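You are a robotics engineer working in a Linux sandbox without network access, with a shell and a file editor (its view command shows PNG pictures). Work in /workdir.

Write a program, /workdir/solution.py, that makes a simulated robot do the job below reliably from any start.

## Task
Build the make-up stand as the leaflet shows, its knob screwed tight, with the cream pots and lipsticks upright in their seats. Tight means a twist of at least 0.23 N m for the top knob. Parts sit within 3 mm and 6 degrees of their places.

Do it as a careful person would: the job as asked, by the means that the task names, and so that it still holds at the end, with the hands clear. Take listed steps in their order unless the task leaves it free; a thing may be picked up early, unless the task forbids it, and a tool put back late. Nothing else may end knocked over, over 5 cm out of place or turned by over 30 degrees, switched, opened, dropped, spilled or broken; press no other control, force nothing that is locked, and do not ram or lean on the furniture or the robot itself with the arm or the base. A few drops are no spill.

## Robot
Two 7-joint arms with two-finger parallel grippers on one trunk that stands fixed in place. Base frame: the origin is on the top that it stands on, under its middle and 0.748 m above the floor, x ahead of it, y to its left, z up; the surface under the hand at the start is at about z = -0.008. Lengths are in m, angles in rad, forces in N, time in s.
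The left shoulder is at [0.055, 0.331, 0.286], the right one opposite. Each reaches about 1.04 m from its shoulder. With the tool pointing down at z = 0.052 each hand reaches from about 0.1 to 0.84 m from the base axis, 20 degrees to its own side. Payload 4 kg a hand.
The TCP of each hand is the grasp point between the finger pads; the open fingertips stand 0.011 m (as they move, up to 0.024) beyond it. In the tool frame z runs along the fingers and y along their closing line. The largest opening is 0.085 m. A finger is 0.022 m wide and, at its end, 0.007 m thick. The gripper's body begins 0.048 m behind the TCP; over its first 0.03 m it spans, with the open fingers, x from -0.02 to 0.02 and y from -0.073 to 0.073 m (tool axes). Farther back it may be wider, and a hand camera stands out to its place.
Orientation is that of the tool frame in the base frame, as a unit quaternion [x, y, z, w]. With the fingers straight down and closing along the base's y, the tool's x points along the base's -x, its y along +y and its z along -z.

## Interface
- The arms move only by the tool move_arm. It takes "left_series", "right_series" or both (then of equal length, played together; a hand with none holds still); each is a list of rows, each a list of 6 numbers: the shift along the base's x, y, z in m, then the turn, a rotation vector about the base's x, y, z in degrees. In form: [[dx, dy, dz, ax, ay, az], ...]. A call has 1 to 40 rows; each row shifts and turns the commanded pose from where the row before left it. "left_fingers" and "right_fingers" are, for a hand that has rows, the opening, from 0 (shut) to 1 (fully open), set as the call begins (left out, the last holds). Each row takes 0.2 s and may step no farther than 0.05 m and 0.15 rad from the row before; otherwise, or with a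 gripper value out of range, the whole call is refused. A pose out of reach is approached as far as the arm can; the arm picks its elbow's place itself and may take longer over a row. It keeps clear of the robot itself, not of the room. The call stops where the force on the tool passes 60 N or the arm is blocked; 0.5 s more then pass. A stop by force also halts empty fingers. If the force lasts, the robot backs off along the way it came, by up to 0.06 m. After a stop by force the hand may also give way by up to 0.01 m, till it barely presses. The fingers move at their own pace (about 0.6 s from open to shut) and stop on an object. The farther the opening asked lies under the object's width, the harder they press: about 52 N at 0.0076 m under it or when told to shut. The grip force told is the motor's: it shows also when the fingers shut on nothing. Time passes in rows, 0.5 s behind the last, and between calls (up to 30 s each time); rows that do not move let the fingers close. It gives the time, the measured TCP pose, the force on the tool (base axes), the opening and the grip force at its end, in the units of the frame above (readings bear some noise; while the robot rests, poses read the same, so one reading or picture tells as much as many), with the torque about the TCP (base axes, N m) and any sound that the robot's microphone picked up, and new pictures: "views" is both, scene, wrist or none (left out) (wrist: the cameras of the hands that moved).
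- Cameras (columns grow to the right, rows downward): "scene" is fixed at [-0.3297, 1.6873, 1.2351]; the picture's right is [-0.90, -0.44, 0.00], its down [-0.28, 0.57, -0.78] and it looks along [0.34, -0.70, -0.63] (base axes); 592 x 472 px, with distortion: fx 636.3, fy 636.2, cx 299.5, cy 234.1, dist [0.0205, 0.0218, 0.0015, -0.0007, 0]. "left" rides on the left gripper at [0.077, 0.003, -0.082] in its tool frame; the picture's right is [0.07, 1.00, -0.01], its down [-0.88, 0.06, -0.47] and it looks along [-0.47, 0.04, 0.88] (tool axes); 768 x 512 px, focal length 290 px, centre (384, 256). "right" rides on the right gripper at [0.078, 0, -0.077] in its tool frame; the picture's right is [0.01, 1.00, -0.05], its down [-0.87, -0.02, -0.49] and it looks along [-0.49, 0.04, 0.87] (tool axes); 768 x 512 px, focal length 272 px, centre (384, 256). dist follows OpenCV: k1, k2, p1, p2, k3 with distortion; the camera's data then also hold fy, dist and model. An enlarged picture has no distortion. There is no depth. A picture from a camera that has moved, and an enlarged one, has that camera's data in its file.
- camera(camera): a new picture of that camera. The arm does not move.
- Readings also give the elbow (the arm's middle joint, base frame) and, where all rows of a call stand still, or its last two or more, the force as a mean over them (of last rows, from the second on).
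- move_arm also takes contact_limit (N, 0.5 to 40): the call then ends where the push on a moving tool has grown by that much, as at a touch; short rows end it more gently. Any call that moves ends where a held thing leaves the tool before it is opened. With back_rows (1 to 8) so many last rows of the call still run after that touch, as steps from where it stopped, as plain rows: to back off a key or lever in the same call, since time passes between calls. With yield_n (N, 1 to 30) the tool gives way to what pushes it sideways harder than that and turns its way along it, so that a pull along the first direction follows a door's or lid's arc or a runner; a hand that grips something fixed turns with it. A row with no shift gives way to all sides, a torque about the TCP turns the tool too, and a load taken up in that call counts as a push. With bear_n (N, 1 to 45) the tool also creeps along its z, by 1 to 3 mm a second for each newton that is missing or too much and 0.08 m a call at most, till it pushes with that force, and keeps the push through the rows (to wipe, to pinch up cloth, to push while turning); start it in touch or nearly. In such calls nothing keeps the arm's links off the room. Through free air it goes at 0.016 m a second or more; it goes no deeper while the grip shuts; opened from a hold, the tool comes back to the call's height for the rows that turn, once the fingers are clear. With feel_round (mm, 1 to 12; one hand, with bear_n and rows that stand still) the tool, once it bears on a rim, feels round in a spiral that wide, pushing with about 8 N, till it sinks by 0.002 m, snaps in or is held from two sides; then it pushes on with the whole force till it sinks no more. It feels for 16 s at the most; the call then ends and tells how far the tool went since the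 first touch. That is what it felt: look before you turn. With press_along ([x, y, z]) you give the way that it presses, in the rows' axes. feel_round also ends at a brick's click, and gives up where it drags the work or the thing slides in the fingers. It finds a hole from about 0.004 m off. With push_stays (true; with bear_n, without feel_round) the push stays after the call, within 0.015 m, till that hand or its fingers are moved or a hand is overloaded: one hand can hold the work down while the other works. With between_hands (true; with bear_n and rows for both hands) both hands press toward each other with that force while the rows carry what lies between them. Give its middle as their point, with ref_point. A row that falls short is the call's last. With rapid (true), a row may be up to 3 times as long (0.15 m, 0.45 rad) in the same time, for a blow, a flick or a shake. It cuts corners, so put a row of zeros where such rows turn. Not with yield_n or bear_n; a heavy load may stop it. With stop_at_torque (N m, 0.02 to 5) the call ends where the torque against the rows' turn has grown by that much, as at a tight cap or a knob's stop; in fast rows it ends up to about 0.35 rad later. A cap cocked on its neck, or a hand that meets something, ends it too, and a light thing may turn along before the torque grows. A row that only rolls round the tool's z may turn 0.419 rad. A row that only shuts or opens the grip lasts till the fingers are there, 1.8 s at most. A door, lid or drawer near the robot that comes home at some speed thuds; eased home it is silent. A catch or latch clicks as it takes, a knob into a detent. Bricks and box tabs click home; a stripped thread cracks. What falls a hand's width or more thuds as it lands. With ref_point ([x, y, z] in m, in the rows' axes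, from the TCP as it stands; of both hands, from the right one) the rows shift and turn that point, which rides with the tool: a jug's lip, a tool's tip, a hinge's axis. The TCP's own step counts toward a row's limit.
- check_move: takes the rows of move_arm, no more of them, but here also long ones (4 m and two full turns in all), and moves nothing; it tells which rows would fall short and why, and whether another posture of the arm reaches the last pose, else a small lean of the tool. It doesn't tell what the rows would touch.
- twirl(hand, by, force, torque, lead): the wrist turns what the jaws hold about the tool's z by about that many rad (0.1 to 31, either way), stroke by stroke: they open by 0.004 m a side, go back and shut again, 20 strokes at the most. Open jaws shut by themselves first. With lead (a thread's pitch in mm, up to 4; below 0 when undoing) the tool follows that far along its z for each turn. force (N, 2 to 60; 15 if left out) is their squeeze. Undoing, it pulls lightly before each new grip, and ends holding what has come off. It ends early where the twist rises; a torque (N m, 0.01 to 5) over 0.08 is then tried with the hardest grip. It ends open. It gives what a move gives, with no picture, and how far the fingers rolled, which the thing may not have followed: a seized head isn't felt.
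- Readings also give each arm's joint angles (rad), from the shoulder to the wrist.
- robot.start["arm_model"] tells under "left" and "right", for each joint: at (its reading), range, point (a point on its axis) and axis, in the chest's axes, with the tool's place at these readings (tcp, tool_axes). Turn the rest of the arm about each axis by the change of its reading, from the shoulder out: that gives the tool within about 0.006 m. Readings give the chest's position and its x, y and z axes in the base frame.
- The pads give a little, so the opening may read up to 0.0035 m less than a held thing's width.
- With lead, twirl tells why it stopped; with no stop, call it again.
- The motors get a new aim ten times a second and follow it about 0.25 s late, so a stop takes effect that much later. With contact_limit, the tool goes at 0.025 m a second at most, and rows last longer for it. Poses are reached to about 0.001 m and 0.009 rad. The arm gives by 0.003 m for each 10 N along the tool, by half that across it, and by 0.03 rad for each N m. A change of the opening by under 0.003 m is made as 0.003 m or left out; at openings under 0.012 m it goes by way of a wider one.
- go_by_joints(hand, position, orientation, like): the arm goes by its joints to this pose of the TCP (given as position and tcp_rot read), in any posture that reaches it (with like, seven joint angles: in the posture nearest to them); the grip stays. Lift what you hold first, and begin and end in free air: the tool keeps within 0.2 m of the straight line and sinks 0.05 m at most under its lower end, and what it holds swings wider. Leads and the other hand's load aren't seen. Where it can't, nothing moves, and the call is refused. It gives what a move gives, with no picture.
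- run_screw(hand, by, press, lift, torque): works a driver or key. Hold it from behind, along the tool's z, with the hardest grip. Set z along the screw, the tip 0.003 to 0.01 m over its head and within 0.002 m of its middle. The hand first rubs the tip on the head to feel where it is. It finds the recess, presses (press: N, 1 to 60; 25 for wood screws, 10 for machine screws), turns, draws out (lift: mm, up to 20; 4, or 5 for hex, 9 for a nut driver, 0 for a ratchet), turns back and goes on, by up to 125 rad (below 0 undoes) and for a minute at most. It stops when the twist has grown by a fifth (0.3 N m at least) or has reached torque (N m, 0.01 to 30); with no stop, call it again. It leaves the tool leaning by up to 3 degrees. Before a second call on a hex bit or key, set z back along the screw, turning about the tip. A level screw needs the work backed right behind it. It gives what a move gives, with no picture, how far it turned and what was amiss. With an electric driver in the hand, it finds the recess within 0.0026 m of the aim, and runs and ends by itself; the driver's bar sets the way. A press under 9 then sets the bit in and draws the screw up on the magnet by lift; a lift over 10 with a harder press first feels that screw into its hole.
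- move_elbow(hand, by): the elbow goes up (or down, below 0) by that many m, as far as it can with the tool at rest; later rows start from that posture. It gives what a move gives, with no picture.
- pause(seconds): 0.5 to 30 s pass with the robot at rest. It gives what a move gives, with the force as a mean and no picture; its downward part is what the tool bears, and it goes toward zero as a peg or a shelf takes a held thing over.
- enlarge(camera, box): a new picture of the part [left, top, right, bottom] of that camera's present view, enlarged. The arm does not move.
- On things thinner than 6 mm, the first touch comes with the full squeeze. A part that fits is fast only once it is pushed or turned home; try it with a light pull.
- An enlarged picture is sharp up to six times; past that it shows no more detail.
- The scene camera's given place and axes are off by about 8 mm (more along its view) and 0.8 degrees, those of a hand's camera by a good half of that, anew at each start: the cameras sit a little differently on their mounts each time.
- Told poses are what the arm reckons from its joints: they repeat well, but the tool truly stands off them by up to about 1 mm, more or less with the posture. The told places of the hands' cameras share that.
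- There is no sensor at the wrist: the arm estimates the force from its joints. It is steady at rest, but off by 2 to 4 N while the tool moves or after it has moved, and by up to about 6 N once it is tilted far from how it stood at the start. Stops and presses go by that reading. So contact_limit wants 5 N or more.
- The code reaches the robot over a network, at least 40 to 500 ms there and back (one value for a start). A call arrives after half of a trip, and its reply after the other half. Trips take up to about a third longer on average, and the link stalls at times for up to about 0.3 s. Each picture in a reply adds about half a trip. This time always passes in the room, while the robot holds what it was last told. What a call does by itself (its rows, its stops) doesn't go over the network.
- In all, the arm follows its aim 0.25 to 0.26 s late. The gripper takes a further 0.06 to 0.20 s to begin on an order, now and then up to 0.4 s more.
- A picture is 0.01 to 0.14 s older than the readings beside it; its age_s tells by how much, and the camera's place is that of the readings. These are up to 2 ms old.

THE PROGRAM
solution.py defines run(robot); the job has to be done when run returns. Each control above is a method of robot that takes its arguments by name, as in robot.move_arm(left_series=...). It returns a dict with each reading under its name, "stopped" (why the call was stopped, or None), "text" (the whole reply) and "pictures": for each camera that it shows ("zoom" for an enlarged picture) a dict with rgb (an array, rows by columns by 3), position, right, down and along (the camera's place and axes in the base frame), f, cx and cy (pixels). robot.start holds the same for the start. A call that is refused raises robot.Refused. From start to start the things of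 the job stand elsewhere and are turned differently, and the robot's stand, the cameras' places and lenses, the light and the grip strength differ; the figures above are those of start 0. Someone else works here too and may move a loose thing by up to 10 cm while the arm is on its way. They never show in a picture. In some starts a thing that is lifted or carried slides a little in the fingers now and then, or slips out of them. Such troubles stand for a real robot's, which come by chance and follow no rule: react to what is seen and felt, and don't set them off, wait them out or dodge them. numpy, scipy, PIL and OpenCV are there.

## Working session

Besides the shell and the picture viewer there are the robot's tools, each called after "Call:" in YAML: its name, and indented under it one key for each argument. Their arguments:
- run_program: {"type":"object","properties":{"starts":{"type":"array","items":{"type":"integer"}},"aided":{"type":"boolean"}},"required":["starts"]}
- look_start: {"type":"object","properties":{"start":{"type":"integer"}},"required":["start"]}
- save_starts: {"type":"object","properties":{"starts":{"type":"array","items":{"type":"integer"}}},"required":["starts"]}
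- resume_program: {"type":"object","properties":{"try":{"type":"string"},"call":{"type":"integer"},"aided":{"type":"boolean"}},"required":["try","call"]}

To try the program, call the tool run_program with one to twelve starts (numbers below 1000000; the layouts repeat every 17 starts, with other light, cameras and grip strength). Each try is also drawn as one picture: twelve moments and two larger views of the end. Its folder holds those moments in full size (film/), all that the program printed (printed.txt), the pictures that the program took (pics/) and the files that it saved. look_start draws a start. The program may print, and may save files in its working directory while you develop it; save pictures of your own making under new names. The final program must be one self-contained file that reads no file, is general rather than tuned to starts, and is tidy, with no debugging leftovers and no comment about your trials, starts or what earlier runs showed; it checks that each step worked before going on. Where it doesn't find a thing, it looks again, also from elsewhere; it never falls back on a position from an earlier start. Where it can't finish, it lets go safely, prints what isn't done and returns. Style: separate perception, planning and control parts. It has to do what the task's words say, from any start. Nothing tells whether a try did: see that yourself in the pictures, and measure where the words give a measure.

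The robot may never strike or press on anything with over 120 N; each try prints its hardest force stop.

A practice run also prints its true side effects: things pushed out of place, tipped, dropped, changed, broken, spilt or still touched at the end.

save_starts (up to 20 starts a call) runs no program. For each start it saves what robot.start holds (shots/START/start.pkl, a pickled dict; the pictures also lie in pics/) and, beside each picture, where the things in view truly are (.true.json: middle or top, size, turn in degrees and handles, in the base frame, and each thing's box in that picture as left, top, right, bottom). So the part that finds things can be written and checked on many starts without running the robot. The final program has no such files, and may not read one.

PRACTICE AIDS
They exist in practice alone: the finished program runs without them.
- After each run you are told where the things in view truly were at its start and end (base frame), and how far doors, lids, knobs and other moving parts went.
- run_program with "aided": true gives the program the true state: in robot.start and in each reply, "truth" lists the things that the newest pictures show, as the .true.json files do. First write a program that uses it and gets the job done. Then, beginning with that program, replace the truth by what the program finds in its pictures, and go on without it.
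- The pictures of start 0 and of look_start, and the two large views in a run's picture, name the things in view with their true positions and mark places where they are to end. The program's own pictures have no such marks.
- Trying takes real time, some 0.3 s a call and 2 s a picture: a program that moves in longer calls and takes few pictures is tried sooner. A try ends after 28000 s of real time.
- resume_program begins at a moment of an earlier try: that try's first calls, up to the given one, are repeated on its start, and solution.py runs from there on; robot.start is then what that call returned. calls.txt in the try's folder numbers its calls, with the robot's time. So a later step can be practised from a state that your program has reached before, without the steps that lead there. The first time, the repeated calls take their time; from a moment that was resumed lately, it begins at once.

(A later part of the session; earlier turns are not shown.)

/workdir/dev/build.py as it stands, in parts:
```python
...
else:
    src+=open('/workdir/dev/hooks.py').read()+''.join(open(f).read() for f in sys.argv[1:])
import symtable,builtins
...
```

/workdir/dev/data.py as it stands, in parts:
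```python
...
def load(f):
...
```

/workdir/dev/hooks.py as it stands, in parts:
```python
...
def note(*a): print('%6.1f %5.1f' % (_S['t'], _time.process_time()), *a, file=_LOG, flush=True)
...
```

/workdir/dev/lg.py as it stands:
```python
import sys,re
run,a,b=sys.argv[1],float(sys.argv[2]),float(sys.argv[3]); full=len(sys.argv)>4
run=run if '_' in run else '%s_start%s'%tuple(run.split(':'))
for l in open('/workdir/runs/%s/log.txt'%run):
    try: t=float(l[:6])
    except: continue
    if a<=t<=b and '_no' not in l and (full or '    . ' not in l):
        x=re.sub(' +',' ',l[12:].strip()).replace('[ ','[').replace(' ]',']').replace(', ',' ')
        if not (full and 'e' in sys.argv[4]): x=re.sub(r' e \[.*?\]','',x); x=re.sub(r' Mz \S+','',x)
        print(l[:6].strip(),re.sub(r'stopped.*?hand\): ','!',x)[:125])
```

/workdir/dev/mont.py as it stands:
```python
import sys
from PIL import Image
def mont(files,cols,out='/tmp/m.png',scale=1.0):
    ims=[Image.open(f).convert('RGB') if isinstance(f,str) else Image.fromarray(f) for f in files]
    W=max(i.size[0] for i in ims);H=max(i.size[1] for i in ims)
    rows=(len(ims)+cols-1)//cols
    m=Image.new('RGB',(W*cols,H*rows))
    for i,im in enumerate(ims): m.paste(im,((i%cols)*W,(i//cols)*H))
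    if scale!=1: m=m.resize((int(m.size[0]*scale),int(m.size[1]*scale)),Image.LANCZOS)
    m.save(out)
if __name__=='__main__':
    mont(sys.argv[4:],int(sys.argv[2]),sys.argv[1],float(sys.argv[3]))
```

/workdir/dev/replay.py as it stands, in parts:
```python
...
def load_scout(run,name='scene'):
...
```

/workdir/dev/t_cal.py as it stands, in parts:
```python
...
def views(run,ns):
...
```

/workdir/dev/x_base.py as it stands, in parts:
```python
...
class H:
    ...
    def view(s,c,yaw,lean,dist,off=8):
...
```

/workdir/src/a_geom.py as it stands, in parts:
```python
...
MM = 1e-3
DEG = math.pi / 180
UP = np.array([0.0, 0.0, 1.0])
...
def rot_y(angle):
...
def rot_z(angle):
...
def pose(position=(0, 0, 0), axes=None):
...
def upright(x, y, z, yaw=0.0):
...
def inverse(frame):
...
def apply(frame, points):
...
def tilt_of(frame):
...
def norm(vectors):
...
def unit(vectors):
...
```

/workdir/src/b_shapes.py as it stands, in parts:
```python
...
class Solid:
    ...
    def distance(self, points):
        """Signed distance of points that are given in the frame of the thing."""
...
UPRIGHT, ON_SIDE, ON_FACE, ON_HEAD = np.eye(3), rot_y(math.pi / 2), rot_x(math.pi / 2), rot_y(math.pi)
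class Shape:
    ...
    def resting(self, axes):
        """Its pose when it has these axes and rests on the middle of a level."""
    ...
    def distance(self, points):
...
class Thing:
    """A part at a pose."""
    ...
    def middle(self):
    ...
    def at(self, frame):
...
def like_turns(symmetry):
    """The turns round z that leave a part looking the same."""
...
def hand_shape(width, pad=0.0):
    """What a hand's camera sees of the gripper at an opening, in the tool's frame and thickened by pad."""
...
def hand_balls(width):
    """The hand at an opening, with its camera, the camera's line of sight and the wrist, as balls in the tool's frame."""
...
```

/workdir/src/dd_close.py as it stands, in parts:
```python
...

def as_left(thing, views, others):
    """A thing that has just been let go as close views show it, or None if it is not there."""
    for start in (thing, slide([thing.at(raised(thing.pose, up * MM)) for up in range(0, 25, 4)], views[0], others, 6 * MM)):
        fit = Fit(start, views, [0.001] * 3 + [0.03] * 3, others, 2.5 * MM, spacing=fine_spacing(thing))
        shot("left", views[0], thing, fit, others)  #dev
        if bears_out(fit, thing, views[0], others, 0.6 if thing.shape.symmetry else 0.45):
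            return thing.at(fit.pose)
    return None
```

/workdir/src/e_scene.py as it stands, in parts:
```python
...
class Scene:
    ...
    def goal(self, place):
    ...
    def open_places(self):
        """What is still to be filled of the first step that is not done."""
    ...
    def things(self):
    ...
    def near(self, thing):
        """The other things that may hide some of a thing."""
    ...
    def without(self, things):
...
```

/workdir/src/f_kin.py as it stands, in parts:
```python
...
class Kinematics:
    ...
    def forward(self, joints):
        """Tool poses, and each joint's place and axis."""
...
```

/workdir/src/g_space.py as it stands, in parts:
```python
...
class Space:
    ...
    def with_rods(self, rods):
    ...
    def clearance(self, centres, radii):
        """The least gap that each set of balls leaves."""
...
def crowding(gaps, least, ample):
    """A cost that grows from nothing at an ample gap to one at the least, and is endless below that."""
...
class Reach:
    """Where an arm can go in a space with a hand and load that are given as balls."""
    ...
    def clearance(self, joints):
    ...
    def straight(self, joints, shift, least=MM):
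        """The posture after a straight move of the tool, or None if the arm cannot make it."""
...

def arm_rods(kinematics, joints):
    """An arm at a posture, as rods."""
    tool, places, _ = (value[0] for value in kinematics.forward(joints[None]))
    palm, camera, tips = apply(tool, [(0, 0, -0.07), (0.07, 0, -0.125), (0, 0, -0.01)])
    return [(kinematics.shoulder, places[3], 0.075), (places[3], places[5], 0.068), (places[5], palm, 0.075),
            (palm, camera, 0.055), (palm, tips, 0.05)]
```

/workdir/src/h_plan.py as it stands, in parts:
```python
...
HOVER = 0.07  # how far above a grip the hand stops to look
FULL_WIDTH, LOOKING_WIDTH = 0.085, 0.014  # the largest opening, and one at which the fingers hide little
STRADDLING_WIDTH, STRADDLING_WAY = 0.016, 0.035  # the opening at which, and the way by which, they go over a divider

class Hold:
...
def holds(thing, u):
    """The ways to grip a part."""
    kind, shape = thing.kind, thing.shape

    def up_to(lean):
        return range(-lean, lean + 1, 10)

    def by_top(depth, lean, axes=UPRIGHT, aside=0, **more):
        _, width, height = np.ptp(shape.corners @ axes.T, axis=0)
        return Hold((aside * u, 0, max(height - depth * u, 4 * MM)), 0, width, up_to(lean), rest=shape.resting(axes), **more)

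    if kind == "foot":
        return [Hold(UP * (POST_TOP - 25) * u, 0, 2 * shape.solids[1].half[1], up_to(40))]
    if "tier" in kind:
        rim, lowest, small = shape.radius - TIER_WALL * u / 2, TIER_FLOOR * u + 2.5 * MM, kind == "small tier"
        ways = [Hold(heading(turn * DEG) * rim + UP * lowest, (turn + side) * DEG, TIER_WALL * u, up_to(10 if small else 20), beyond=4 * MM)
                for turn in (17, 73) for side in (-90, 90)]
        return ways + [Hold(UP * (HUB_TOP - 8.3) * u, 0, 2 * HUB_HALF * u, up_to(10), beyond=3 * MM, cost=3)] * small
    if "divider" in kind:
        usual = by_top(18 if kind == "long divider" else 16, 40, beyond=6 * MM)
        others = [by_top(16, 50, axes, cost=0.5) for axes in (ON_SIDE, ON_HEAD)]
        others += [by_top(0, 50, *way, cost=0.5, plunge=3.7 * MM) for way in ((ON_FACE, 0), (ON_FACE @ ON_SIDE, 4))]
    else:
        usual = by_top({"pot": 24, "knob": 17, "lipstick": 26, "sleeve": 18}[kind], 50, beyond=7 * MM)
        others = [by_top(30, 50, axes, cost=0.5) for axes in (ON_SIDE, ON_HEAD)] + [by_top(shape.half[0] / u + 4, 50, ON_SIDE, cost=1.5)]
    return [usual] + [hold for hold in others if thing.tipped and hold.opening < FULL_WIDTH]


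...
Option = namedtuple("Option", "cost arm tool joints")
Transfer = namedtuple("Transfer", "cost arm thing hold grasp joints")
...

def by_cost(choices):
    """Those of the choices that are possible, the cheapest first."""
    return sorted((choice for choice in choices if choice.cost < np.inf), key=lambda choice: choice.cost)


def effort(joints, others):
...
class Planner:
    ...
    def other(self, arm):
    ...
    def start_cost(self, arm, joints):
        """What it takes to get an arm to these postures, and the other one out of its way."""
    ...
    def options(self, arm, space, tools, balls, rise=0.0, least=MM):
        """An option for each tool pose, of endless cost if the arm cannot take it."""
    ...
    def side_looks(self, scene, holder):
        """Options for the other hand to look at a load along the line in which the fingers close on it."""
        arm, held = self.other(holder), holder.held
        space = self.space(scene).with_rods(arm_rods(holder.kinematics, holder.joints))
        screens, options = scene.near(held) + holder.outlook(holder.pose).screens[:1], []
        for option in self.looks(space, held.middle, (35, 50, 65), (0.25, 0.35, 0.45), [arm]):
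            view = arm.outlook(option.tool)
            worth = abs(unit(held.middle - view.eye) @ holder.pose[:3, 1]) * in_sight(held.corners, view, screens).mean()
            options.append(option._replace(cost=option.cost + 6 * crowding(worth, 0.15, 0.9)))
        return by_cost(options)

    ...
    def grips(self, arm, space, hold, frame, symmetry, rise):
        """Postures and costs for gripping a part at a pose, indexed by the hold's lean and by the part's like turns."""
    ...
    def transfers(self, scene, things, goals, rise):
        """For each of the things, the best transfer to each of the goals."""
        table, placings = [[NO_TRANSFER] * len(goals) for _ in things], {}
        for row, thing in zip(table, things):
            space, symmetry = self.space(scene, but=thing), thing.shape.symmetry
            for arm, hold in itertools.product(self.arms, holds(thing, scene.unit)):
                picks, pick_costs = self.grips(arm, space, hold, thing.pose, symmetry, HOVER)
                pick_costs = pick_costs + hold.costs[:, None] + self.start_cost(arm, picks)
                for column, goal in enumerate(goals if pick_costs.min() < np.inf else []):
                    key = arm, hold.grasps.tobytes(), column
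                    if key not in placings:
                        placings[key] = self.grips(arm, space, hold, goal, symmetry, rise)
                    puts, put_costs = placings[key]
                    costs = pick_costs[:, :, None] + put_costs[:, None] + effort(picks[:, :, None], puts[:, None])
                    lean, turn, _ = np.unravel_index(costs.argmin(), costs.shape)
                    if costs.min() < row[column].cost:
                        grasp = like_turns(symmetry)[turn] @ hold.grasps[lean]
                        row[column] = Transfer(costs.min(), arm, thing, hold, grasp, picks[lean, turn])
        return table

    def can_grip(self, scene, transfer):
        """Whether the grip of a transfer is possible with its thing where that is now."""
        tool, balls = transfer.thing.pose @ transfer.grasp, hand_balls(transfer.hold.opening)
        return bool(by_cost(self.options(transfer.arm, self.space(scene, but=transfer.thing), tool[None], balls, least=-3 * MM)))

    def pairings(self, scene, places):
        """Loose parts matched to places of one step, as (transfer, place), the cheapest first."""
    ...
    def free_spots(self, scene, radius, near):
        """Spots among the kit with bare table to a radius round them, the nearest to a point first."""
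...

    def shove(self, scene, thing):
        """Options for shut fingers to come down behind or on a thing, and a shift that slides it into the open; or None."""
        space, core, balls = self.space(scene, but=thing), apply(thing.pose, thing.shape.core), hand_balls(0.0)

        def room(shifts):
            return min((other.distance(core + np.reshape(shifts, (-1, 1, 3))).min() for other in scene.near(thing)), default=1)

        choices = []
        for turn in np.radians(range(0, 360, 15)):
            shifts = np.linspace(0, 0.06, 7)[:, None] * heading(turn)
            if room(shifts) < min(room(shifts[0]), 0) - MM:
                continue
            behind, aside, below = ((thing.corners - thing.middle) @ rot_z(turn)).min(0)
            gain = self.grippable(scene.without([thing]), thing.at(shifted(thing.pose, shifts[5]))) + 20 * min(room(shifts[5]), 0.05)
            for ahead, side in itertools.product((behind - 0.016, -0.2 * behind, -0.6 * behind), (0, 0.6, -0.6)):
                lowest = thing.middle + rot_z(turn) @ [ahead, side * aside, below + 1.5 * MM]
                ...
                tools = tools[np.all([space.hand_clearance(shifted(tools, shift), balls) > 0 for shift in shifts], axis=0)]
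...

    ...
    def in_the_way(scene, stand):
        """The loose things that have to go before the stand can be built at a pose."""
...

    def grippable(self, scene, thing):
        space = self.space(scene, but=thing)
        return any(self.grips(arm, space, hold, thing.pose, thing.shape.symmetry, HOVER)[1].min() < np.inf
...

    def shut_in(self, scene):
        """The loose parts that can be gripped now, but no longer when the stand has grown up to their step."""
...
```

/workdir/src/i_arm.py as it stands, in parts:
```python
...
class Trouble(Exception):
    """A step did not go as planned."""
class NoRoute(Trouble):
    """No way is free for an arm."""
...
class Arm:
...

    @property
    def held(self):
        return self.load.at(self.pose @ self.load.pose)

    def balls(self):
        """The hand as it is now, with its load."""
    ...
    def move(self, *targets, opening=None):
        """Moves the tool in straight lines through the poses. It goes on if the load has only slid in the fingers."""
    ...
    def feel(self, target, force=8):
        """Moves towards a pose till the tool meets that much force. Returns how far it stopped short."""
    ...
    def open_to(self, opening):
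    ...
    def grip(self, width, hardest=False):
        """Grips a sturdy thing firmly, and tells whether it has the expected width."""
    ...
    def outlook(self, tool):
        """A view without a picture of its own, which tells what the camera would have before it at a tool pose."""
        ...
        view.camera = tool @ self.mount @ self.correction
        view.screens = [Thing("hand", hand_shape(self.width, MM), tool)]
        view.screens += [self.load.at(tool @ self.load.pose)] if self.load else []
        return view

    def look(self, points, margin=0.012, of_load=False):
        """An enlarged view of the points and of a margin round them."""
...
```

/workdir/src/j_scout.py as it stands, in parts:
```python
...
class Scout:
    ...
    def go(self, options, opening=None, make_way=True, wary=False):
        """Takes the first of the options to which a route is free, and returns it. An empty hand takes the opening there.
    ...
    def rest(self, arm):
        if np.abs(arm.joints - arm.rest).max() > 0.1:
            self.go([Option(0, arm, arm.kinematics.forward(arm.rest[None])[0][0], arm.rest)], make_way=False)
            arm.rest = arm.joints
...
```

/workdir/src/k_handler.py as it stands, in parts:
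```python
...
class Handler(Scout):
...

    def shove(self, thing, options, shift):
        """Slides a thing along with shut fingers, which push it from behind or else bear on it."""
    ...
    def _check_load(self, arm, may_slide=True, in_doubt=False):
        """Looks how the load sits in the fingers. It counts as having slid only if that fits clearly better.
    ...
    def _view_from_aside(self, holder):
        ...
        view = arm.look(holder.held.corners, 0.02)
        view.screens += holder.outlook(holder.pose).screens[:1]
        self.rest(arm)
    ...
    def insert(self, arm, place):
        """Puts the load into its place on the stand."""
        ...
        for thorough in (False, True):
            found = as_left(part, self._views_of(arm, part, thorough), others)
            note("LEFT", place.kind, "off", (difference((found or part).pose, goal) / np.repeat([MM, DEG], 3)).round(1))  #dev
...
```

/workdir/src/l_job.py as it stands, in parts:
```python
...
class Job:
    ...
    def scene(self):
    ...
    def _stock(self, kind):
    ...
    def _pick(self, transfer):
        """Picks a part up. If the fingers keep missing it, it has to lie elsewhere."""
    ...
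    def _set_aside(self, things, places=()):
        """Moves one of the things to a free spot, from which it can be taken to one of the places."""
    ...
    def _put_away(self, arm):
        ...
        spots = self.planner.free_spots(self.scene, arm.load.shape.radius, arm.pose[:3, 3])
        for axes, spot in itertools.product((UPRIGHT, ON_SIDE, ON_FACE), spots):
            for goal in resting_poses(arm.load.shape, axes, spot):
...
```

```bash
cd /workdir && python dev/lg.py 040:56 380 1130 | grep -v "FIT.*held\|FIT.*stand\|DOWN long\|FIT.*left" | sed 's/np.float64//g' | cut -c1-100 | awk '/search/{n++; next} {if(n) print "  (search x" n ")"; n=0; print}' | head -60; grep -v "    \. " runs/040_start56/log.txt | awk '{if ($2-p>12) print "CPU", $2-p, $0; p=$2}' | cut -c1-110
```

```text
  (search x36)
764.7 PICK left long divider [0.274 0.426 0.017] cost 1.0 lean 20
787.7 FIT 041 find long divider q 0.99 w 0.82 n 715 [-0.3 -0.2 0.9 0.1 -0.2 -0.1]
789.1 FIT 042 find long divider q 1.00 w 1.00 n 327 [-0.5 -0.2 0. -0.1 0. -0.]
794.4 INSERT left long divider 2
811.6 LEFT long divider off [0.1 0.8 0.7 0.7 -0.1 -1.1]
811.6 PICK left long divider [0.312 -0.121 0.017] cost 0.6 lean 10
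819.9 FIT 047 find long divider q 0.93 w 0.67 n 695 [0.7 2.1 1.1 -0.9 -0.3 -1.6]
822.3 FIT 048 find long divider q 1.00 w 1.00 n 351 [-0.4 0.2 0.2 0.1 0. -0.]
827.6 INSERT left long divider 3
830.8 DROPPING long divider [0.32 -0.104 0.22]
832.0 TROUBLE the long divider slipped out of the fingers
  (search x11)
905.2 found long divider [0.319 -0.119 0.014] yaw -4 tilt 85.7 [(0.81)]
905.2 found long divider [0.578 0.186 0.04] yaw 162 tilt 47.4 [(0.66)]
905.2 PICK left long divider [0.289 0.498 0.017] cost 1.2 lean 10
921.8 FIT 051 find long divider q 0.98 w 0.91 n 696 [0. -2.4 1.2 0.3 0.1 -2.6]
923.4 FIT 052 find long divider q 1.00 w 1.00 n 320 [-0.1 0. -0.1 -0. -0. 0.1]
928.4 INSERT left long divider 5
948.2 LEFT long divider off [1.2 -0.6 0.4 0. -0.4 -0.3]
948.2 PICK right long divider [0.578 0.186 0.04] cost 4.1 lean 110
975.1 FIT 057 find long divider q 0.45 w 0.24 n 433 [6.8 -5.6 -15.9 1.6 -1.7 -2.2]
975.1 TROUBLE the long divider is no longer where it was
  (search x7)
1016.8 found long divider [0.324 -0.131 0.008] yaw 176 tilt 94.2 [(0.88)]
1029.2 SHOVE left long divider [0.06 0. 0.] [-0.058 0.003 0.025]
  (search x5)
1061.8 found long divider [0.366 -0.113 0.007] yaw -174 tilt 85.3 [(0.81)]
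1061.8 PICK left long divider [0.366 -0.113 0.007] cost 4.5 lean 90
1070.1 TROUBLE a small tier is no longer where it was
  (search x3)
1079.6 found small tier [0.482 -0.104 0.007] yaw 178 tilt 0.1 [(0.98)]
1079.6 PICK left long divider [0.366 -0.113 0.007] cost 4.5 lean 90
1091.0 FIT 059 find long divider q 0.69 w 0.35 n 624 [-0.3 0.1 -1. -0.5 0.2 0.1]
1093.6 FIT 060 find long divider q 0.72 w 0.22 n 209 [-5.4 -0.9 -0.5 -0. -0.1 -0.]
1098.7 SET DOWN left long divider [0.565 -0.225 0.033]
1109.0 FIT 062 slid long divider q 0.61 w 0.20 n 247 [0.3 0.9 5.4 -0.1 -0. 0.1]
1118.4 ONEND var 1 cam up lean 60 held q0.81 away -0.9 stop 0 dz -2.0 open q0.99 away 0.1 sank -0.3 
```

```bash
cd /workdir && ls runs/040_start*/o/*gone* | sed 's/runs.040_start//'; grep -h -B12 "arm was blocked" runs/040_start53/log.txt | cut -c1-170 | sed 's/ e \[[^]]*\]//; s/  */ /g' | head -16
```

```text
53/o/066_gone.jpg
53/o/092_gone.jpg
53/o/102_gone.jpg
53/o/115_gone.jpg
53/o/125_gone.jpg
53/o/156_gone.jpg
53/o/166_gone.jpg
53/o/198_gone.jpg
56/o/058_gone.jpg
56/o/066_gone.jpg
56/o/095_gone.jpg
61/o/057_gone.jpg
61/o/069_gone.jpg
61/o/083_gone.jpg
61/o/103_gone.jpg
62/o/053_gone.jpg
62/o/060_gone.jpg
62/o/061_gone.jpg
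62/o/068_gone.jpg
62/o/073_gone.jpg
 726.7 92.9 PICK left long divider [0.154 0.334 0.001] cost 4.9 lean 90
 731.2 93.0 . l [165.4 394.4 428.6] F [0.3, -2.3, -0.8] w 14.5 g 0.1 Mz -0.10 
 734.0 93.0 . l [167.2 377.5 396.1] F [-0.2, -3.1, -2.0] w 14.5 g 0.1 Mz -0.09 
 736.8 93.0 . l [169.5 353. 361.4] F [-0.5, -2.8, -1.0] w 14.5 g 0.0 Mz -0.17 
 736.8 93.0 REFUSED [ 0.488 -0.149 0.36 1.935 0.115 1.842 -2.753] [ 1.264 -0.04 0.716 2.034 0.178 1.82 -2.93 ] the left arm refused to move: it found no way t
 738.8 93.0 . l [166.3 339.5 347.5] F [1.4, -2.9, -0.8] w 14.5 g 0.1 Mz -0.20 
 738.8 93.0 REFUSED [ 0.803 -0.087 0.471 1.983 0.147 1.831 -2.833] [ 1.264 -0.04 0.716 2.034 0.178 1.82 -2.93 ] the left arm refused to move: it found no way t
 740.4 93.0 . l [163.8 333.5 341.9] F [-1.6, -0.6, 0.8] w 14.5 g 0.1 Mz -0.32 
 740.4 93.0 REFUSED [ 0.841 -0.05 0.419 2.003 0.157 1.824 -2.862] [ 1.264 -0.04 0.716 2.034 0.178 1.82 -2.93 ] the left arm refused to move: it found no way t
 742.0 93.0 . l [162.2 331. 339.6] F [-0.4, -1.4, -0.3] w 14.5 g 0.0 Mz -0.29 
 742.0 93.0 REFUSED [ 0.866 -0.038 0.389 2.015 0.164 1.82 -2.885] [ 1.264 -0.04 0.716 2.034 0.178 1.82 -2.93 ] the left arm refused to move: it found no way t
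 743.8 93.0 . l [160.4 327.5 338. ] F [-0.7, -3.5, -0.7] w 14.5 g 0.1 Mz -0.51 
 745.2 93.0 . l [160.6 327.7 334. ] F [-0.7, -1.1, 0.0] w 14.5 g 0.0 Mz -0.39 stopped in row 2 (left hand): the arm was blocked (arm near the ro
 745.2 93.0 TROUBLE the left arm did not get where it was sent: stopped in row 2 (left hand): the arm was blocked (arm near the robot's body); the commanded pose is now 
```

```bash
cd /workdir && python dev/lg.py 040:56 0 765 | grep -v "FIT" | sed 's/np.float64//g' | cut -c1-100 | tail -48 | awk 'NR<14 || NR%4==0'; cd dev; python -c "
from mont import mont
import glob
F=['53/o/066','53/o/092','53/o/156','56/o/058','56/o/057','56/o/059','61/o/057','61/o/069','62/o/053','62/o/060','62/o/061','62/o/073']
mont([glob.glob('/workdir/runs/040_start'+f+'_*.jpg')[0] for f in F],4,'/tmp/m.png',.5)"
```

```text
290.1 PICK left large tier [0.477 0.444 0.007] cost 1.9 lean 20
312.5 INSERT left large tier 1
337.6 DOWN large tier 0 0 off [0.2 -0.3 2.1 0.3 -0.4 0.1]
340.6 LEFT large tier off [0. -0.8 1.3 0.2 -0. -0.]
340.6 PICK left long divider [0.312 -0.194 0.017] cost 0.6 lean 10
358.8 INSERT left long divider 2
362.4 DROPPING long divider [0.354 -0.129 0.218]
363.6 TROUBLE the long divider slipped out of the fingers
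370.3 search 0 {'long divider': 1} 0 0
375.7 search 2 {'long divider': 1} 0 1
378.8 search 4 {'long divider': 1} 0 3
385.0 search 6 {'long divider': 1} 0 6
391.8 search 8 {'long divider': 1} 0 6
408.0 search 14 {'long divider': 1} 0 7
436.3 search 22 {'long divider': 1} 0 11
499.9 search 30 {'long divider': 1} 0 12
534.0 search 38 {'long divider': 1} 0 14
575.1 search 46 {'long divider': 1} 0 19
614.3 search 54 {'long divider': 1} 0 21
660.9 search 62 {'long divider': 1} 0 25
718.7 search 70 {'long divider': 1} 0 26
764.7 PICK left long divider [0.274 0.426 0.017] cost 1.0 lean 20
```

View /tmp/m.png

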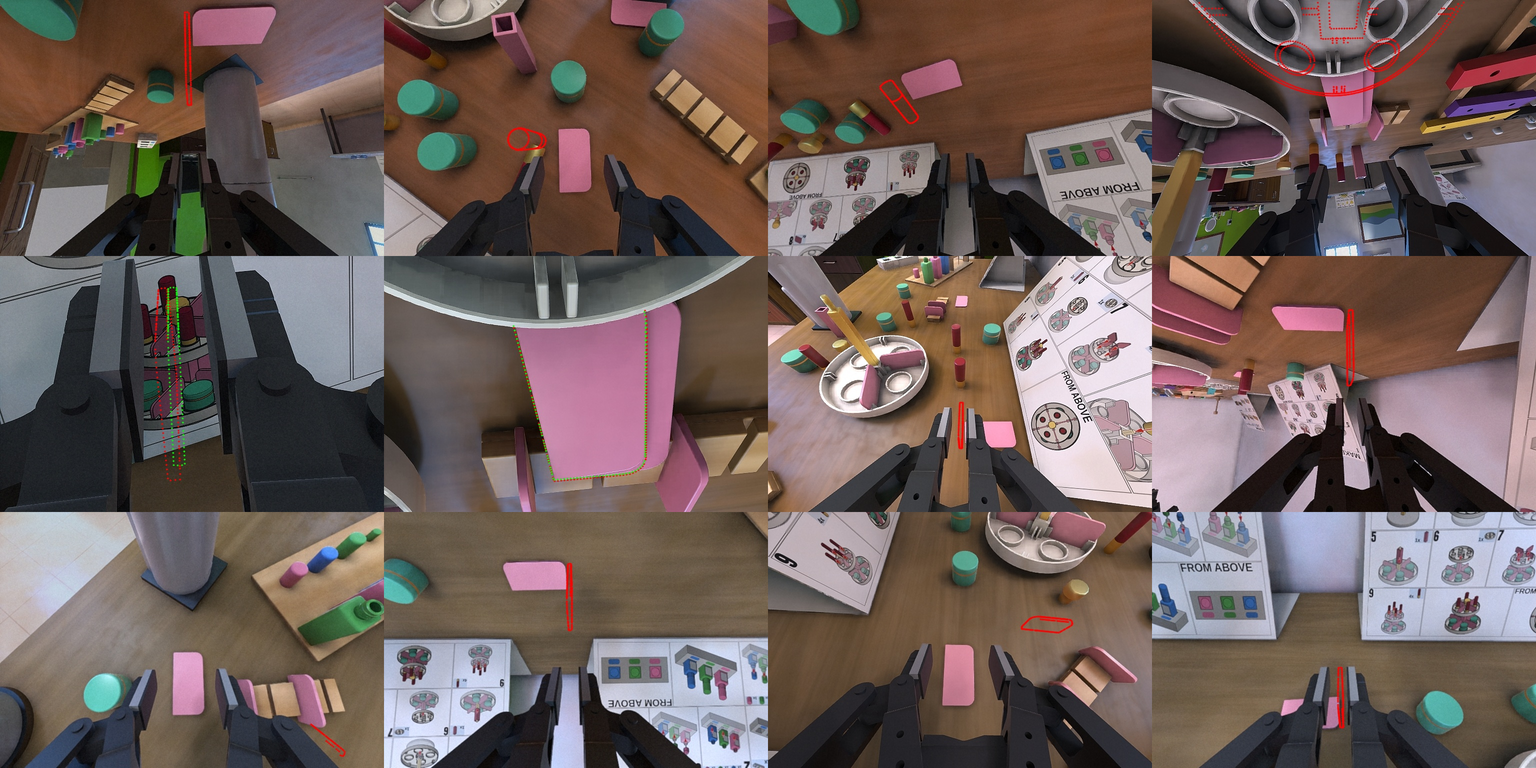

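```bash
cd /workdir && cat > /tmp/e.py <<'E'
import sys; sys.path.insert(0,'/workdir/dev'); from ed import sub
sub('h_plan',
('''        others += [by_top(0, 50, *way, cost=0.5, plunge=3.7 * MM) for way in ((ON_FACE, 0), (ON_FACE @ ON_SIDE, 4))]
''','''        end = shape.half[0] / u - 14
        others += [by_top(0, 50, *way, cost=3, plunge=3.7 * MM)
                   for way in ((ON_FACE, 0), (ON_FACE, end), (ON_FACE, -end), (ON_FACE @ ON_SIDE, 4))]
'''),
('''STRADDLING_WIDTH, STRADDLING_WAY =''','''PASSING_WAY = 0.1  # how far from a part that it is to take over a hand waits
STRADDLING_WIDTH, STRADDLING_WAY ='''),
('''    def can_grip(self, scene, transfer):''','''    def pickings(self, scene, thing):
        """Transfers that only pick a thing up: the best for each arm and hold with which that can be done."""
        space, symmetry = self.space(scene, but=thing), thing.shape.symmetry
        for arm, hold in itertools.product(self.arms, holds(thing, scene.unit)):
            picks, costs = self.grips(arm, space, hold, thing.pose, symmetry, HOVER)
            costs = costs + hold.costs[:, None] + self.start_cost(arm, picks)
            lean, turn = np.unravel_index(costs.argmin(), costs.shape)
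            if costs.min() < np.inf:
                yield Transfer(costs.min(), arm, thing, hold, like_turns(symmetry)[turn] @ hold.grasps[lean], picks[lean, turn])

    def grippable(self, scene, thing):
        return any(self.pickings(scene, thing))

    def can_grip(self, scene, transfer):'''),
(('''    def grippable(self, scene, thing):
        space = self.space''','''    def shut_in'''),''),
('''    def shove(self, scene, thing):''','''    def relay(self, scene, things, places):
        """For one of the things that can only be gripped by its edges: how to pass it to a hand that can build it in; or None.

        That is the transfer that picks it up, the option at which it is offered, and the transfer that takes it over.
        """
        for thing in things:
            space, hold = self.space(scene, but=thing), holds(thing, scene.unit)[0]
            spots = self.free_spots(scene.without([thing]), thing.shape.radius, thing.middle)
            grasps, choices = (like_turns(2)[:, None] @ hold.grasps).reshape(-1, 4, 4), []
            for first in itertools.takewhile(lambda transfer: transfer.hold.plunge, by_cost(self.pickings(scene, thing))):
                taker = self.other(first.arm)
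                placing = np.min([self.grips(taker, space, hold, scene.goal(place), 2, HOVER)[1] for place in places], axis=(0, 2))
                gaps = np.array([hands_apart(first.grasp, first.hold.opening, grasp, hold.opening) for grasp in grasps])
                costs = np.tile(placing + hold.costs, 2) + 2 * crowding(gaps, 0.004, 0.02)
                second = Transfer(first.cost + costs.min(), taker, thing, hold, grasps[costs.argmin()], None)
                meetings = (meeting for spot in spots if second.cost < np.inf for meeting in self._meetings(space, first, second, spot))
                choices += [(first, *meeting) for meeting in itertools.islice(meetings, 1)]
            if choices:
                return min(choices, key=lambda choice: choice[2].cost)
        return None

    def _meetings(self, space, first, second, spot):
        """Options to offer the thing of two transfers above a spot, each with the second transfer from where it waits for that."""
        up, across = -unit(first.grasp[:3, 2] + second.grasp[:3, 2]), unit(first.grasp[:3, 2] - second.grasp[:3, 2])
        frames = np.array([pose(spot + UP * height, rot_z(yaw * DEG) @ rot_y(tilt * DEG) @ [across, np.cross(up, across), up])
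                           for height in (0.08, 0.16) for yaw in range(0, 360, 30) for tilt in (-30, 0, 30)])
        giving, taking = (self.options(each.arm, space, frames @ each.grasp, hand_balls(each.hold.opening), least=0.03)
                          for each in (first, second))
        for give, take in sorted(zip(giving, taking), key=lambda pair: pair[0].cost + pair[1].cost + 3 * effort(pair[0].joints, first.joints)):
            if give.cost + take.cost == np.inf:
                break
            reach = Reach(take.arm.kinematics, space.with_rods(arm_rods(give.arm.kinematics, give.joints)[:2]), hand_balls(LOOKING_WIDTH))
            waiting = reach.straight(take.joints, -PASSING_WAY * take.tool[:3, 2], 0.025)
            if waiting is not None and reach.clearance(take.joints[None])[0] > 0.025:
                way = 3 * effort(give.joints, first.joints) + 8 * norm(spot - first.thing.middle)
                yield give, second._replace(cost=second.cost + give.cost + take.cost + way, joints=waiting)

    def shove(self, scene, thing):'''))
sub('g_space', ('''def arm_rods(''','''def hands_apart(tool, width, other_tool, other_width):
    """The gap between two hands at these poses and openings."""
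    balls, others = hand_balls(width), hand_balls(other_width)
    return (norm(apply(tool, balls[:, None, :3]) - apply(other_tool, others[:, :3])) - balls[:, 3:] - others[:, 3]).min()


def arm_rods('''))
sub('dd_close', ('''def as_left(thing, views, others):
    """A thing that has just been let go as close views show it, or None if it is not there."""''','''def as_shown(thing, views, others):
    """A thing that a hand has brought somewhere as close views show it, or None if it is not there."""'''))
sub('k_handler', ('as_left(','as_shown('),
('''    def shove(self, thing, options, shift):''','''    def hand_over(self, offer, transfer):
        """Passes a load to the other hand."""
        giver, (_, taker, _, hold, grasp, joints) = offer.arm, transfer
        note("HAND OVER", giver.name, offer.tool[:3, 3], "cost %.1f" % transfer.cost, giver.joints, offer.joints)  #dev
        self.go([offer])
        self._check_load(giver)
        self.go([posture_option(taker, joints)], hold.opening, make_way=False)
        taker.way_out, thing, views = taker.pose, giver.held, []
        for way in (0.07, 0.04):
            taker.move(thing.pose @ grasp @ pose(-way * UP))
            views.append(taker.look(thing.corners))
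            thing = as_shown(thing, views, [giver.hand])
            if not thing:
                raise Trouble(f"the {transfer.thing.kind} is not to be seen in the hand that should hold it")
        taker.move(thing.pose @ grasp @ pose(-0.028 * UP))
        if taker.feel(thing.pose @ grasp) > 3 * MM or not taker.grip(hold.width):
            raise Trouble(f"the {taker.name} hand did not get hold of the {thing.kind}")
        taker.way_out = giver.load = None
        taker.load, taker.hold = thing.at(inverse(taker.pose) @ thing.pose), hold
        giver.open_to(giver.hold.opening)
        giver.move(giver.pose @ pose(-0.06 * UP))

    def shove(self, thing, options, shift):'''),
('''view.screens += holder.outlook(holder.pose).screens[:1]''','''view.screens.append(holder.hand)'''))
sub('h_plan', ('''scene.near(held) + holder.outlook(holder.pose).screens[:1]''','''scene.near(held) + [holder.hand]'''),
('''def by_cost(choices):''','''def posture_option(arm, joints):
    return Option(0, arm, arm.kinematics.forward(joints[None])[0][0], joints)


def by_cost(choices):'''))
sub('j_scout', ('''self.go([Option(0, arm, arm.kinematics.forward(arm.rest[None])[0][0], arm.rest)], make_way=False)''','''self.go([posture_option(arm, arm.rest)], make_way=False)'''))
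sub('i_arm', ('''    def balls(self):''','''    @property
    def hand(self):
        return Thing("hand", hand_shape(self.width, MM), self.pose)

    def balls(self):'''),
('''        view.screens = [Thing("hand", hand_shape(self.width, MM), tool)]
        view.screens += [self.load.at(tool @ self.load.pose)] if self.load else []
''','''        view.screens = [self.hand.at(tool)] + ([self.load.at(tool @ self.load.pose)] if self.load else [])
'''))
E
python /tmp/e.py; python dev/build.py dev/x_job.py; cat dev/replay.py; sed -n 1,127p src/a_geom.py | grep -A4 "def apply\|def pose\|def unit"
```

```text
2934 lines
import json
from t_mask import *
class FakeRobot:
    def __init__(s,n): s.start=pickle.load(open('/workdir/shots/%d/start.pkl'%(n%17),'rb'))
def load_scout(run,name='scene'):
    d=pickle.load(open(f'{run}/{name}.pkl','rb')); s=Scout(FakeRobot(int(run.split('start')[1])))
    room=Room(d['level'],s.free); room.tops,room.border=d['tops'],d['border']; sc=s.scene=Scene(room,d['scale'])
    sc.loose=[Thing(k,sc.shapes[k],p) for k,p in d['loose']]; sc.racks=[Thing('rack',sc.shapes['rack'],p) for p in d['racks']]
    sc.filled=[sc.places[i] for i in d['filled']]; sc.stand=d['stand']
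    for a in s.arms:
        vars(a).update(d['arms'][a.name]); p=Palette.__new__(Palette); p.cast=np.zeros((3,2)); vars(p).update(a.palette); a.palette=p
    return s
def overviews(run,s,first=0,last=9999):
    fs=[f for f in sorted(glob.glob(run+'/pics/*.png'),key=lambda f:int(os.path.basename(f).split('_')[0])) if first<int(os.path.basename(f).split('_')[0])<last]; out=[]
    for f,g in zip(fs,fs[1:]):
        if 'zoom' not in f and 'scene' not in f and 'zoom' in g:
            a=s.arms['right' in f]; p,z=load(f),load(g)
            if abs(z['f']/p['f']-768/436)>.02: continue
            a.pose=told_camera(p)@inverse(a.mount); a.width=.014
            for x in (p,z): v=a._view(x); v.file=x['file']; out.append(v)
    return out
def plot(s,things=None):
    sp=s.planner.space(s.scene); H=sp.maps[...,0]*1e-4-s.scene.room.level
    return cv2.applyColorMap(np.uint8(np.sqrt(np.clip(H/.4,0,1))*255),cv2.COLORMAP_TURBO)[::-1,::-1,::-1][70:680,80:1000].copy()
def load_shot(run,n,name='end'):
    s=load_scout(run,name); d=pickle.load(open(f'{run}/o/{n:03d}.pkl','rb')); K=s.scene.shapes
    for j in glob.glob(run+'/pics/*.json'):
        q=json.load(open(j))
        if 'position' in q and norm(np.array(q['position'])-d['told'][:3,3])<2e-4 and abs(q.get('f',d['f'])-d['f'])<.2: break
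    v=View(load(j[:-4]+'png')); v.camera=d['camera']
    a=min(s.arms,key=lambda a:np.abs(d['told']@a.correction-d['camera']).max()); v.masks=a.palette.masks(v)
    v.screens=[Thing(k,hand_shape(round(2*(-y-.0035),5),MM) if k=='hand' else K[k],p) for k,p,y in d['screens']]
    F=sorted(glob.glob(run+'/pics/*.png'),key=lambda f:int(os.path.basename(f).split('_')[0])); w=v.before=View(load(F[F.index(j[:-4]+'png')-1]),a.correction)
    w.masks=a.palette.masks(w); w.screens=[t.at(w.told@inverse(v.told)@t.pose) for t in v.screens]
    return s,v,Thing(d['thing'][0],K[d['thing'][0]],d['thing'][1]),[Thing(k,K[k],p) for k,p in d['others']],d['fit']
if __name__=='__main__':
    run=sys.argv[1]; s=load_scout(run); V=overviews(run,s); kind=sys.argv[2]
    S=Survey(s.scene.shapes,s.scene.room.level,Counter({kind:9}),[])
    for v in V: S.add(v)
    for q,t in sorted(S.sightings,key=lambda x:tuple(x[1].middle.round(2))): print('%.2f'%q,t.middle,round(tilt_of(t.pose),1))
    print('single',[t.middle for t in S.single])
    mont([x for v in V[1::2][:6] for x in (v.rgb,paint(v.masks))],4,scale=.55)
def pose(position=(0, 0, 0), axes=None):
    result = np.eye(4)
    result[:3, 3] = position
    if axes is not None:
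        result[:3, :3] = axes
--
def apply(frame, points):
    return np.asarray(points, float) @ frame[:3, :3].T + frame[:3, 3]


def shifted(frame, by):
--
def unit(vectors):
    return vectors / np.maximum(norm(vectors), 1e-12)[..., None]


def difference(first, second):
```

```bash
cd /workdir && cat > /tmp/e.py <<'E'
import sys; sys.path.insert(0,'/workdir/dev'); from ed import sub
sub('l_job', (('''        pairs = self.planner.pairings(self.scene, places)''','''    def _put_away'''),'''        kind, planned = places[0].kind, None
        if pairs := self.planner.pairings(self.scene, places):
            transfer, planned = pairs[0]
            self._pick(transfer)
        elif relay := self.planner.relay(self.scene, self._stock(kind), places):
            first, offer, transfer = relay
            self._pick(first)
            self.handler.hand_over(offer, transfer)
        else:
            return self._set_aside(self._stock(kind), places)
        for place in sorted(places, key=lambda place: place is not planned):
            with contextlib.suppress(NoRoute):
                return self.handler.insert(transfer.arm, place)
        raise NoRoute(f"there is no way to the place of the {kind}")

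'''))
E
python /tmp/e.py; python dev/build.py dev/x_job.py; cd dev; cat > t_relay.py <<'E'
from replay import *
import time
rng=np.random.default_rng(int(sys.argv[1]))
runs=sorted(glob.glob('/workdir/runs/03[34]_start*'))+sorted(glob.glob('/workdir/runs/040_start*'))
for run in runs[int(sys.argv[1])%2::2]:
  for kind,n in (('long divider',2),('short divider',12)):
    s=load_scout(run,'scene'); sc=s.scene; sc.stand=pickle.load(open(run+'/end.pkl','rb'))['stand']
    for a in s.arms: a.joints=a.rest
    k=n+rng.integers(4); sc.filled=[p for i,p in enumerate(sc.places[:n+4]) if i!=k]; used={p.kind for p in sc.filled}
    sc.loose=[t for t in sc.loose if t.kind not in used and t not in s.planner.in_the_way(sc,sc.stand)]
    sh=sc.shapes[kind]
    while True:
        c=sc.racks[rng.integers(len(sc.racks))].middle[:2]+rng.normal(0,.06,2)
        t=Thing(kind,sh,upright(*c,sc.room.level,rng.uniform(0,7))@sh.resting(ON_FACE)@like_turns(2)[rng.integers(2)])
        if min(o.distance(apply(t.pose,sh.core)).min() for o in sc.things())>.008: break
    sc.loose.append(t); t0=time.process_time(); r=s.planner.relay(sc,[t],sc.open_places())
    print(run[-2:],kind[:5],t.middle[:2].round(2),'cpu %.1f'%(time.process_time()-t0),end=' ')
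    if r:
        f,o,g=r; H=holds(t,sc.unit)
        print(f.arm.name,'hold',[i for i,h in enumerate(H) if np.allclose(h.grasps[0],f.hold.grasps[0])],'lean %.0f'%(180-tilt_of(t.pose@f.grasp)/DEG),'at',o.tool[:3,3].round(2),'lean %.0f'%(180-tilt_of(o.tool)/DEG),'dq %.1f'%np.abs(o.joints-f.joints).max(),'T lean %.0f'%(180-tilt_of(g.grasp)/DEG),'gap %.0f'%(1e3*hands_apart(f.grasp,f.hold.opening,g.grasp,g.hold.opening)),'cost %.1f'%g.cost)
    else: print('NONE',s.planner.grippable(sc,t))
E
python t_relay.py 0
```

```text
2939 lines
26 long  [0.33 0.46] cpu 0.2 NONE False
26 short [0.25 0.27] cpu 0.5 right hold [6] lean 10 at [0.44 0.26 0.18] lean 41 dq 3.4 T lean 40 gap 10 cost 12.7
37 long  [0.36 0.33] cpu 0.5 left hold [5] lean 0 at [0.41 0.36 0.18] lean 15 dq 3.5 T lean 20 gap 10 cost 10.8
37 short [0.4  0.39] cpu 0.7 left hold [6] lean 10 at [ 0.36 -0.14  0.18] lean 80 dq 2.5 T lean 20 gap 19 cost 13.2
39 long  [ 0.24 -0.2 ] cpu 0.4 left hold [4] lean 10 at [ 0.22 -0.21  0.17] lean 43 dq 1.2 T lean 30 gap 8 cost 12.2
39 short [0.19 0.48] cpu 0.8 NONE True
41 long  [0.16 0.14] cpu 0.5 right hold [4] lean 10 at [ 0.16 -0.16  0.16] lean 73 dq 2.6 T lean 30 gap 8 cost 12.9
41 short [0.18 0.24] cpu 0.9 right hold [6] lean 20 at [0.42 0.29 0.18] lean 85 dq 1.5 T lean 10 gap 19 cost 10.4
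43 long  [ 0.07 -0.2 ] cpu 0.2 NONE False
43 short [ 0.32 -0.27] cpu 0.6 right hold [6] lean 20 at [ 0.4  -0.18  0.18] lean 55 dq 0.9 T lean 10 gap 17 cost 9.5
45 long  [0.41 0.21] cpu 0.5 left hold [4] lean 20 at [0.46 0.21 0.19] lean 18 dq 0.5 T lean 20 gap 6 cost 7.9
45 short [0.37 0.08] cpu 0.3 NONE True
47 long  [0.29 0.4 ] cpu 0.4 left hold [4] lean 20 at [0.36 0.4  0.19] lean 17 dq 0.7 T lean 10 gap 7 cost 7.7
47 short [0.15 0.5 ] cpu 0.4 left hold [6] lean 40 at [0.39 0.42 0.18] lean 65 dq 5.3 T lean 10 gap 21 cost 14.9
53 long  [ 0.05 -0.21] cpu 0.3 NONE True
53 short [ 0.43 -0.09] cpu 0.5 right hold [6] lean 10 at [ 0.43 -0.09  0.19] lean 50 dq 0.8 T lean 10 gap 18 cost 7.0
55 long  [0.43 0.17] cpu 0.5 left hold [5] lean 10 at [0.4  0.19 0.18] lean 43 dq 1.4 T lean 20 gap 5 cost 8.6
55 short [0.2  0.16] cpu 0.6 right hold [6] lean 10 at [0.41 0.14 0.19] lean 41 dq 3.1 T lean 40 gap 9 cost 11.8
61 long  [-0.02 -0.14] cpu 0.1 NONE False
61 short [ 0.22 -0.17] cpu 0.7 left hold [6] lean 10 at [ 0.28 -0.09  0.18] lean 50 dq 1.3 T lean 10 gap 18 cost 8.5
```

```bash
cd /workdir && cat > /tmp/e.py <<'E'
import sys; sys.path.insert(0,'/workdir/dev'); from ed import sub
sub('h_plan',
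('''    def by_top(depth, lean, axes=UPRIGHT, aside=0, **more):''','''    def by_top(depth, lean, axes=UPRIGHT, aside=0, yaw=0, **more):'''),
('''4 * MM)), 0, width,''','''4 * MM)), yaw, width,'''),
('''        others += [by_top(0, 50, *way, cost=3, plunge=3.7 * MM)
''','''        others += [by_top(0, 40, *way, yaw, cost=3, plunge=3.7 * MM) for yaw in (0, math.pi)
'''),
('''                    key = arm, hold.grasps.tobytes(), column
''','''                    if hold.plunge and abs(goal[2, 1]) < 0.9:  # let go from its edges, it would topple
                        continue
                    key = arm, hold.grasps.tobytes(), column
'''),
(('''    def relay(self''','''    def shove('''),'''    def relay(self, scene, thing, places):
        """How to pass a thing that can only be gripped by its edges to the other hand, for one of the places; or None.

        That is the transfer that picks it up, the option at which it is offered, and the transfer that takes it over.
        """
        space, hold = self.space(scene, but=thing), holds(thing, scene.unit)[0]
        spots = self.free_spots(scene.without([thing]), thing.shape.radius, thing.middle)
        grasps, choices = (like_turns(2)[:, None] @ hold.grasps).reshape(-1, 4, 4), []
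        for first in itertools.takewhile(lambda transfer: transfer.hold.plunge, by_cost(self.pickings(scene, thing))):
            taker = self.other(first.arm)
            placing = np.min([self.grips(taker, space, hold, scene.goal(place), 2, HOVER)[1] for place in places], axis=(0, 2), initial=8)
            gaps = np.array([hands_apart(first.grasp, first.hold.opening, grasp, hold.opening) for grasp in grasps])
            costs = first.cost + np.tile(placing + hold.costs, 2) + 2 * crowding(gaps, 0.004, 0.02)
            second = Transfer(costs.min(), taker, thing, hold, grasps[costs.argmin()], None)
            if second.cost < np.inf:
                choices += itertools.islice(filter(None, (self._meeting(space, first, second, spot) for spot in spots)), 3)
        return min(choices, key=lambda choice: choice[2].cost, default=None)

    def _meeting(self, space, first, second, spot):
        """The best relay of two transfers above a spot, or None. The second one gets the posture in which its hand waits."""
        up, across = -unit(first.grasp[:3, 2] + second.grasp[:3, 2]), unit(first.grasp[:3, 2] - second.grasp[:3, 2])
        frames = np.array([pose(spot + UP * height, rot_z(yaw * DEG) @ rot_y(tilt * DEG) @ [across, np.cross(up, across), up])
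                           for height in (0.08, 0.16) for yaw in range(0, 360, 30) for tilt in (-30, 0, 30)])
        offers, takings = (self.options(each.arm, space, frames @ each.grasp, hand_balls(each.hold.opening), least=0.03)
                           for each in (first, second))
        ways = [2 * effort(offer.joints, first.joints) + 8 * norm(offer.tool[:3, 3] - first.thing.middle) for offer in offers]
        costs = np.array([offer.cost + taking.cost for offer, taking in zip(offers, takings)]) + ways
        for index in np.argsort(costs)[:np.isfinite(costs).sum()]:
            offer, (_, taker, tool, joints) = offers[index], takings[index]
            reach = Reach(taker.kinematics, space.with_rods(arm_rods(offer.arm.kinematics, offer.joints)[:2]), hand_balls(second.hold.opening))
            waiting = reach.straight(joints, -PASSING_WAY * tool[:3, 2], 0.025)
            if waiting is not None and reach.clearance(joints[None])[0] > 0.025:
                return first, offer, second._replace(cost=second.cost + costs[index], joints=waiting)
        return None

'''))
sub('l_job', ('''        elif relay := self.planner.relay(self.scene, self._stock(kind), places):
''','''        elif relay := next(filter(None, (self.planner.relay(self.scene, thing, places) for thing in self._stock(kind))), None):
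'''),
('''itertools.product((UPRIGHT, ON_SIDE, ON_FACE), spots)''','''itertools.product([UPRIGHT, ON_SIDE] * (not arm.hold.plunge) + [ON_FACE], spots)'''))
E
python /tmp/e.py; python dev/build.py dev/x_job.py; cd dev; sed -i 's/relay(sc,\[t\],/relay(sc,t,/' t_relay.py; python t_relay.py 0 | cut -c1-125
```

```text
2939 lines
26 long  [0.33 0.46] cpu 0.2 NONE False
26 short [0.25 0.27] cpu 1.1 right hold [10] lean 10 at [0.43 0.27 0.18] lean 40 dq 1.6 T lean 10 gap 17 cost 9.5
37 long  [0.36 0.33] cpu 1.1 left hold [8] lean 10 at [0.41 0.36 0.18] lean 17 dq 1.8 T lean 20 gap 10 cost 9.1
37 short [0.4  0.39] cpu 1.6 right hold [10] lean 20 at [0.43 0.37 0.1 ] lean 65 dq 2.3 T lean 10 gap 12 cost 9.3
39 long  [ 0.24 -0.2 ] cpu 1.0 left hold [4] lean 10 at [ 0.58 -0.2   0.16] lean 73 dq 1.7 T lean 30 gap 8 cost 11.9
39 short [0.19 0.48] cpu 1.8 NONE True
41 long  [0.16 0.14] cpu 1.5 left hold [8] lean 20 at [ 0.15 -0.14  0.19] lean 18 dq 0.8 T lean 20 gap 7 cost 10.3
41 short [0.18 0.24] cpu 1.6 right hold [6] lean 20 at [0.39 0.21 0.18] lean 85 dq 1.7 T lean 10 gap 19 cost 10.3
43 long  [ 0.07 -0.2 ] cpu 0.3 NONE True
43 short [ 0.32 -0.27] cpu 1.4 right hold [10] lean 30 at [ 0.4  -0.18  0.18] lean 60 dq 0.6 T lean 10 gap 17 cost 8.3
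45 long  [0.41 0.21] cpu 1.6 left hold [4] lean 20 at [0.46 0.21 0.19] lean 18 dq 0.5 T lean 20 gap 6 cost 9.2
45 short [0.37 0.08] cpu 0.5 NONE True
47 long  [0.29 0.4 ] cpu 1.1 left hold [4] lean 20 at [0.37 0.34 0.11] lean 47 dq 0.9 T lean 10 gap 7 cost 8.2
47 short [0.15 0.5 ] cpu 1.0 left hold [10] lean 40 at [0.39 0.42 0.18] lean 65 dq 1.3 T lean 10 gap 21 cost 9.4
53 long  [ 0.05 -0.21] cpu 0.5 NONE True
53 short [ 0.43 -0.09] cpu 1.3 left hold [10] lean 10 at [ 0.47 -0.03  0.11] lean 70 dq 1.4 T lean 20 gap 18 cost 7.8
55 long  [0.43 0.17] cpu 1.8 left hold [8] lean 20 at [0.4  0.2  0.11] lean 48 dq 1.0 T lean 20 gap 7 cost 8.7
55 short [0.2  0.16] cpu 1.3 right hold [10] lean 20 at [0.4  0.14 0.19] lean 35 dq 1.6 T lean 10 gap 12 cost 9.9
61 long  [-0.02 -0.14] cpu 0.1 NONE False
61 short [ 0.22 -0.17] cpu 1.6 right hold [10] lean 20 at [ 0.4  -0.21  0.1 ] lean 55 dq 1.1 T lean 10 gap 18 cost 8.7
```

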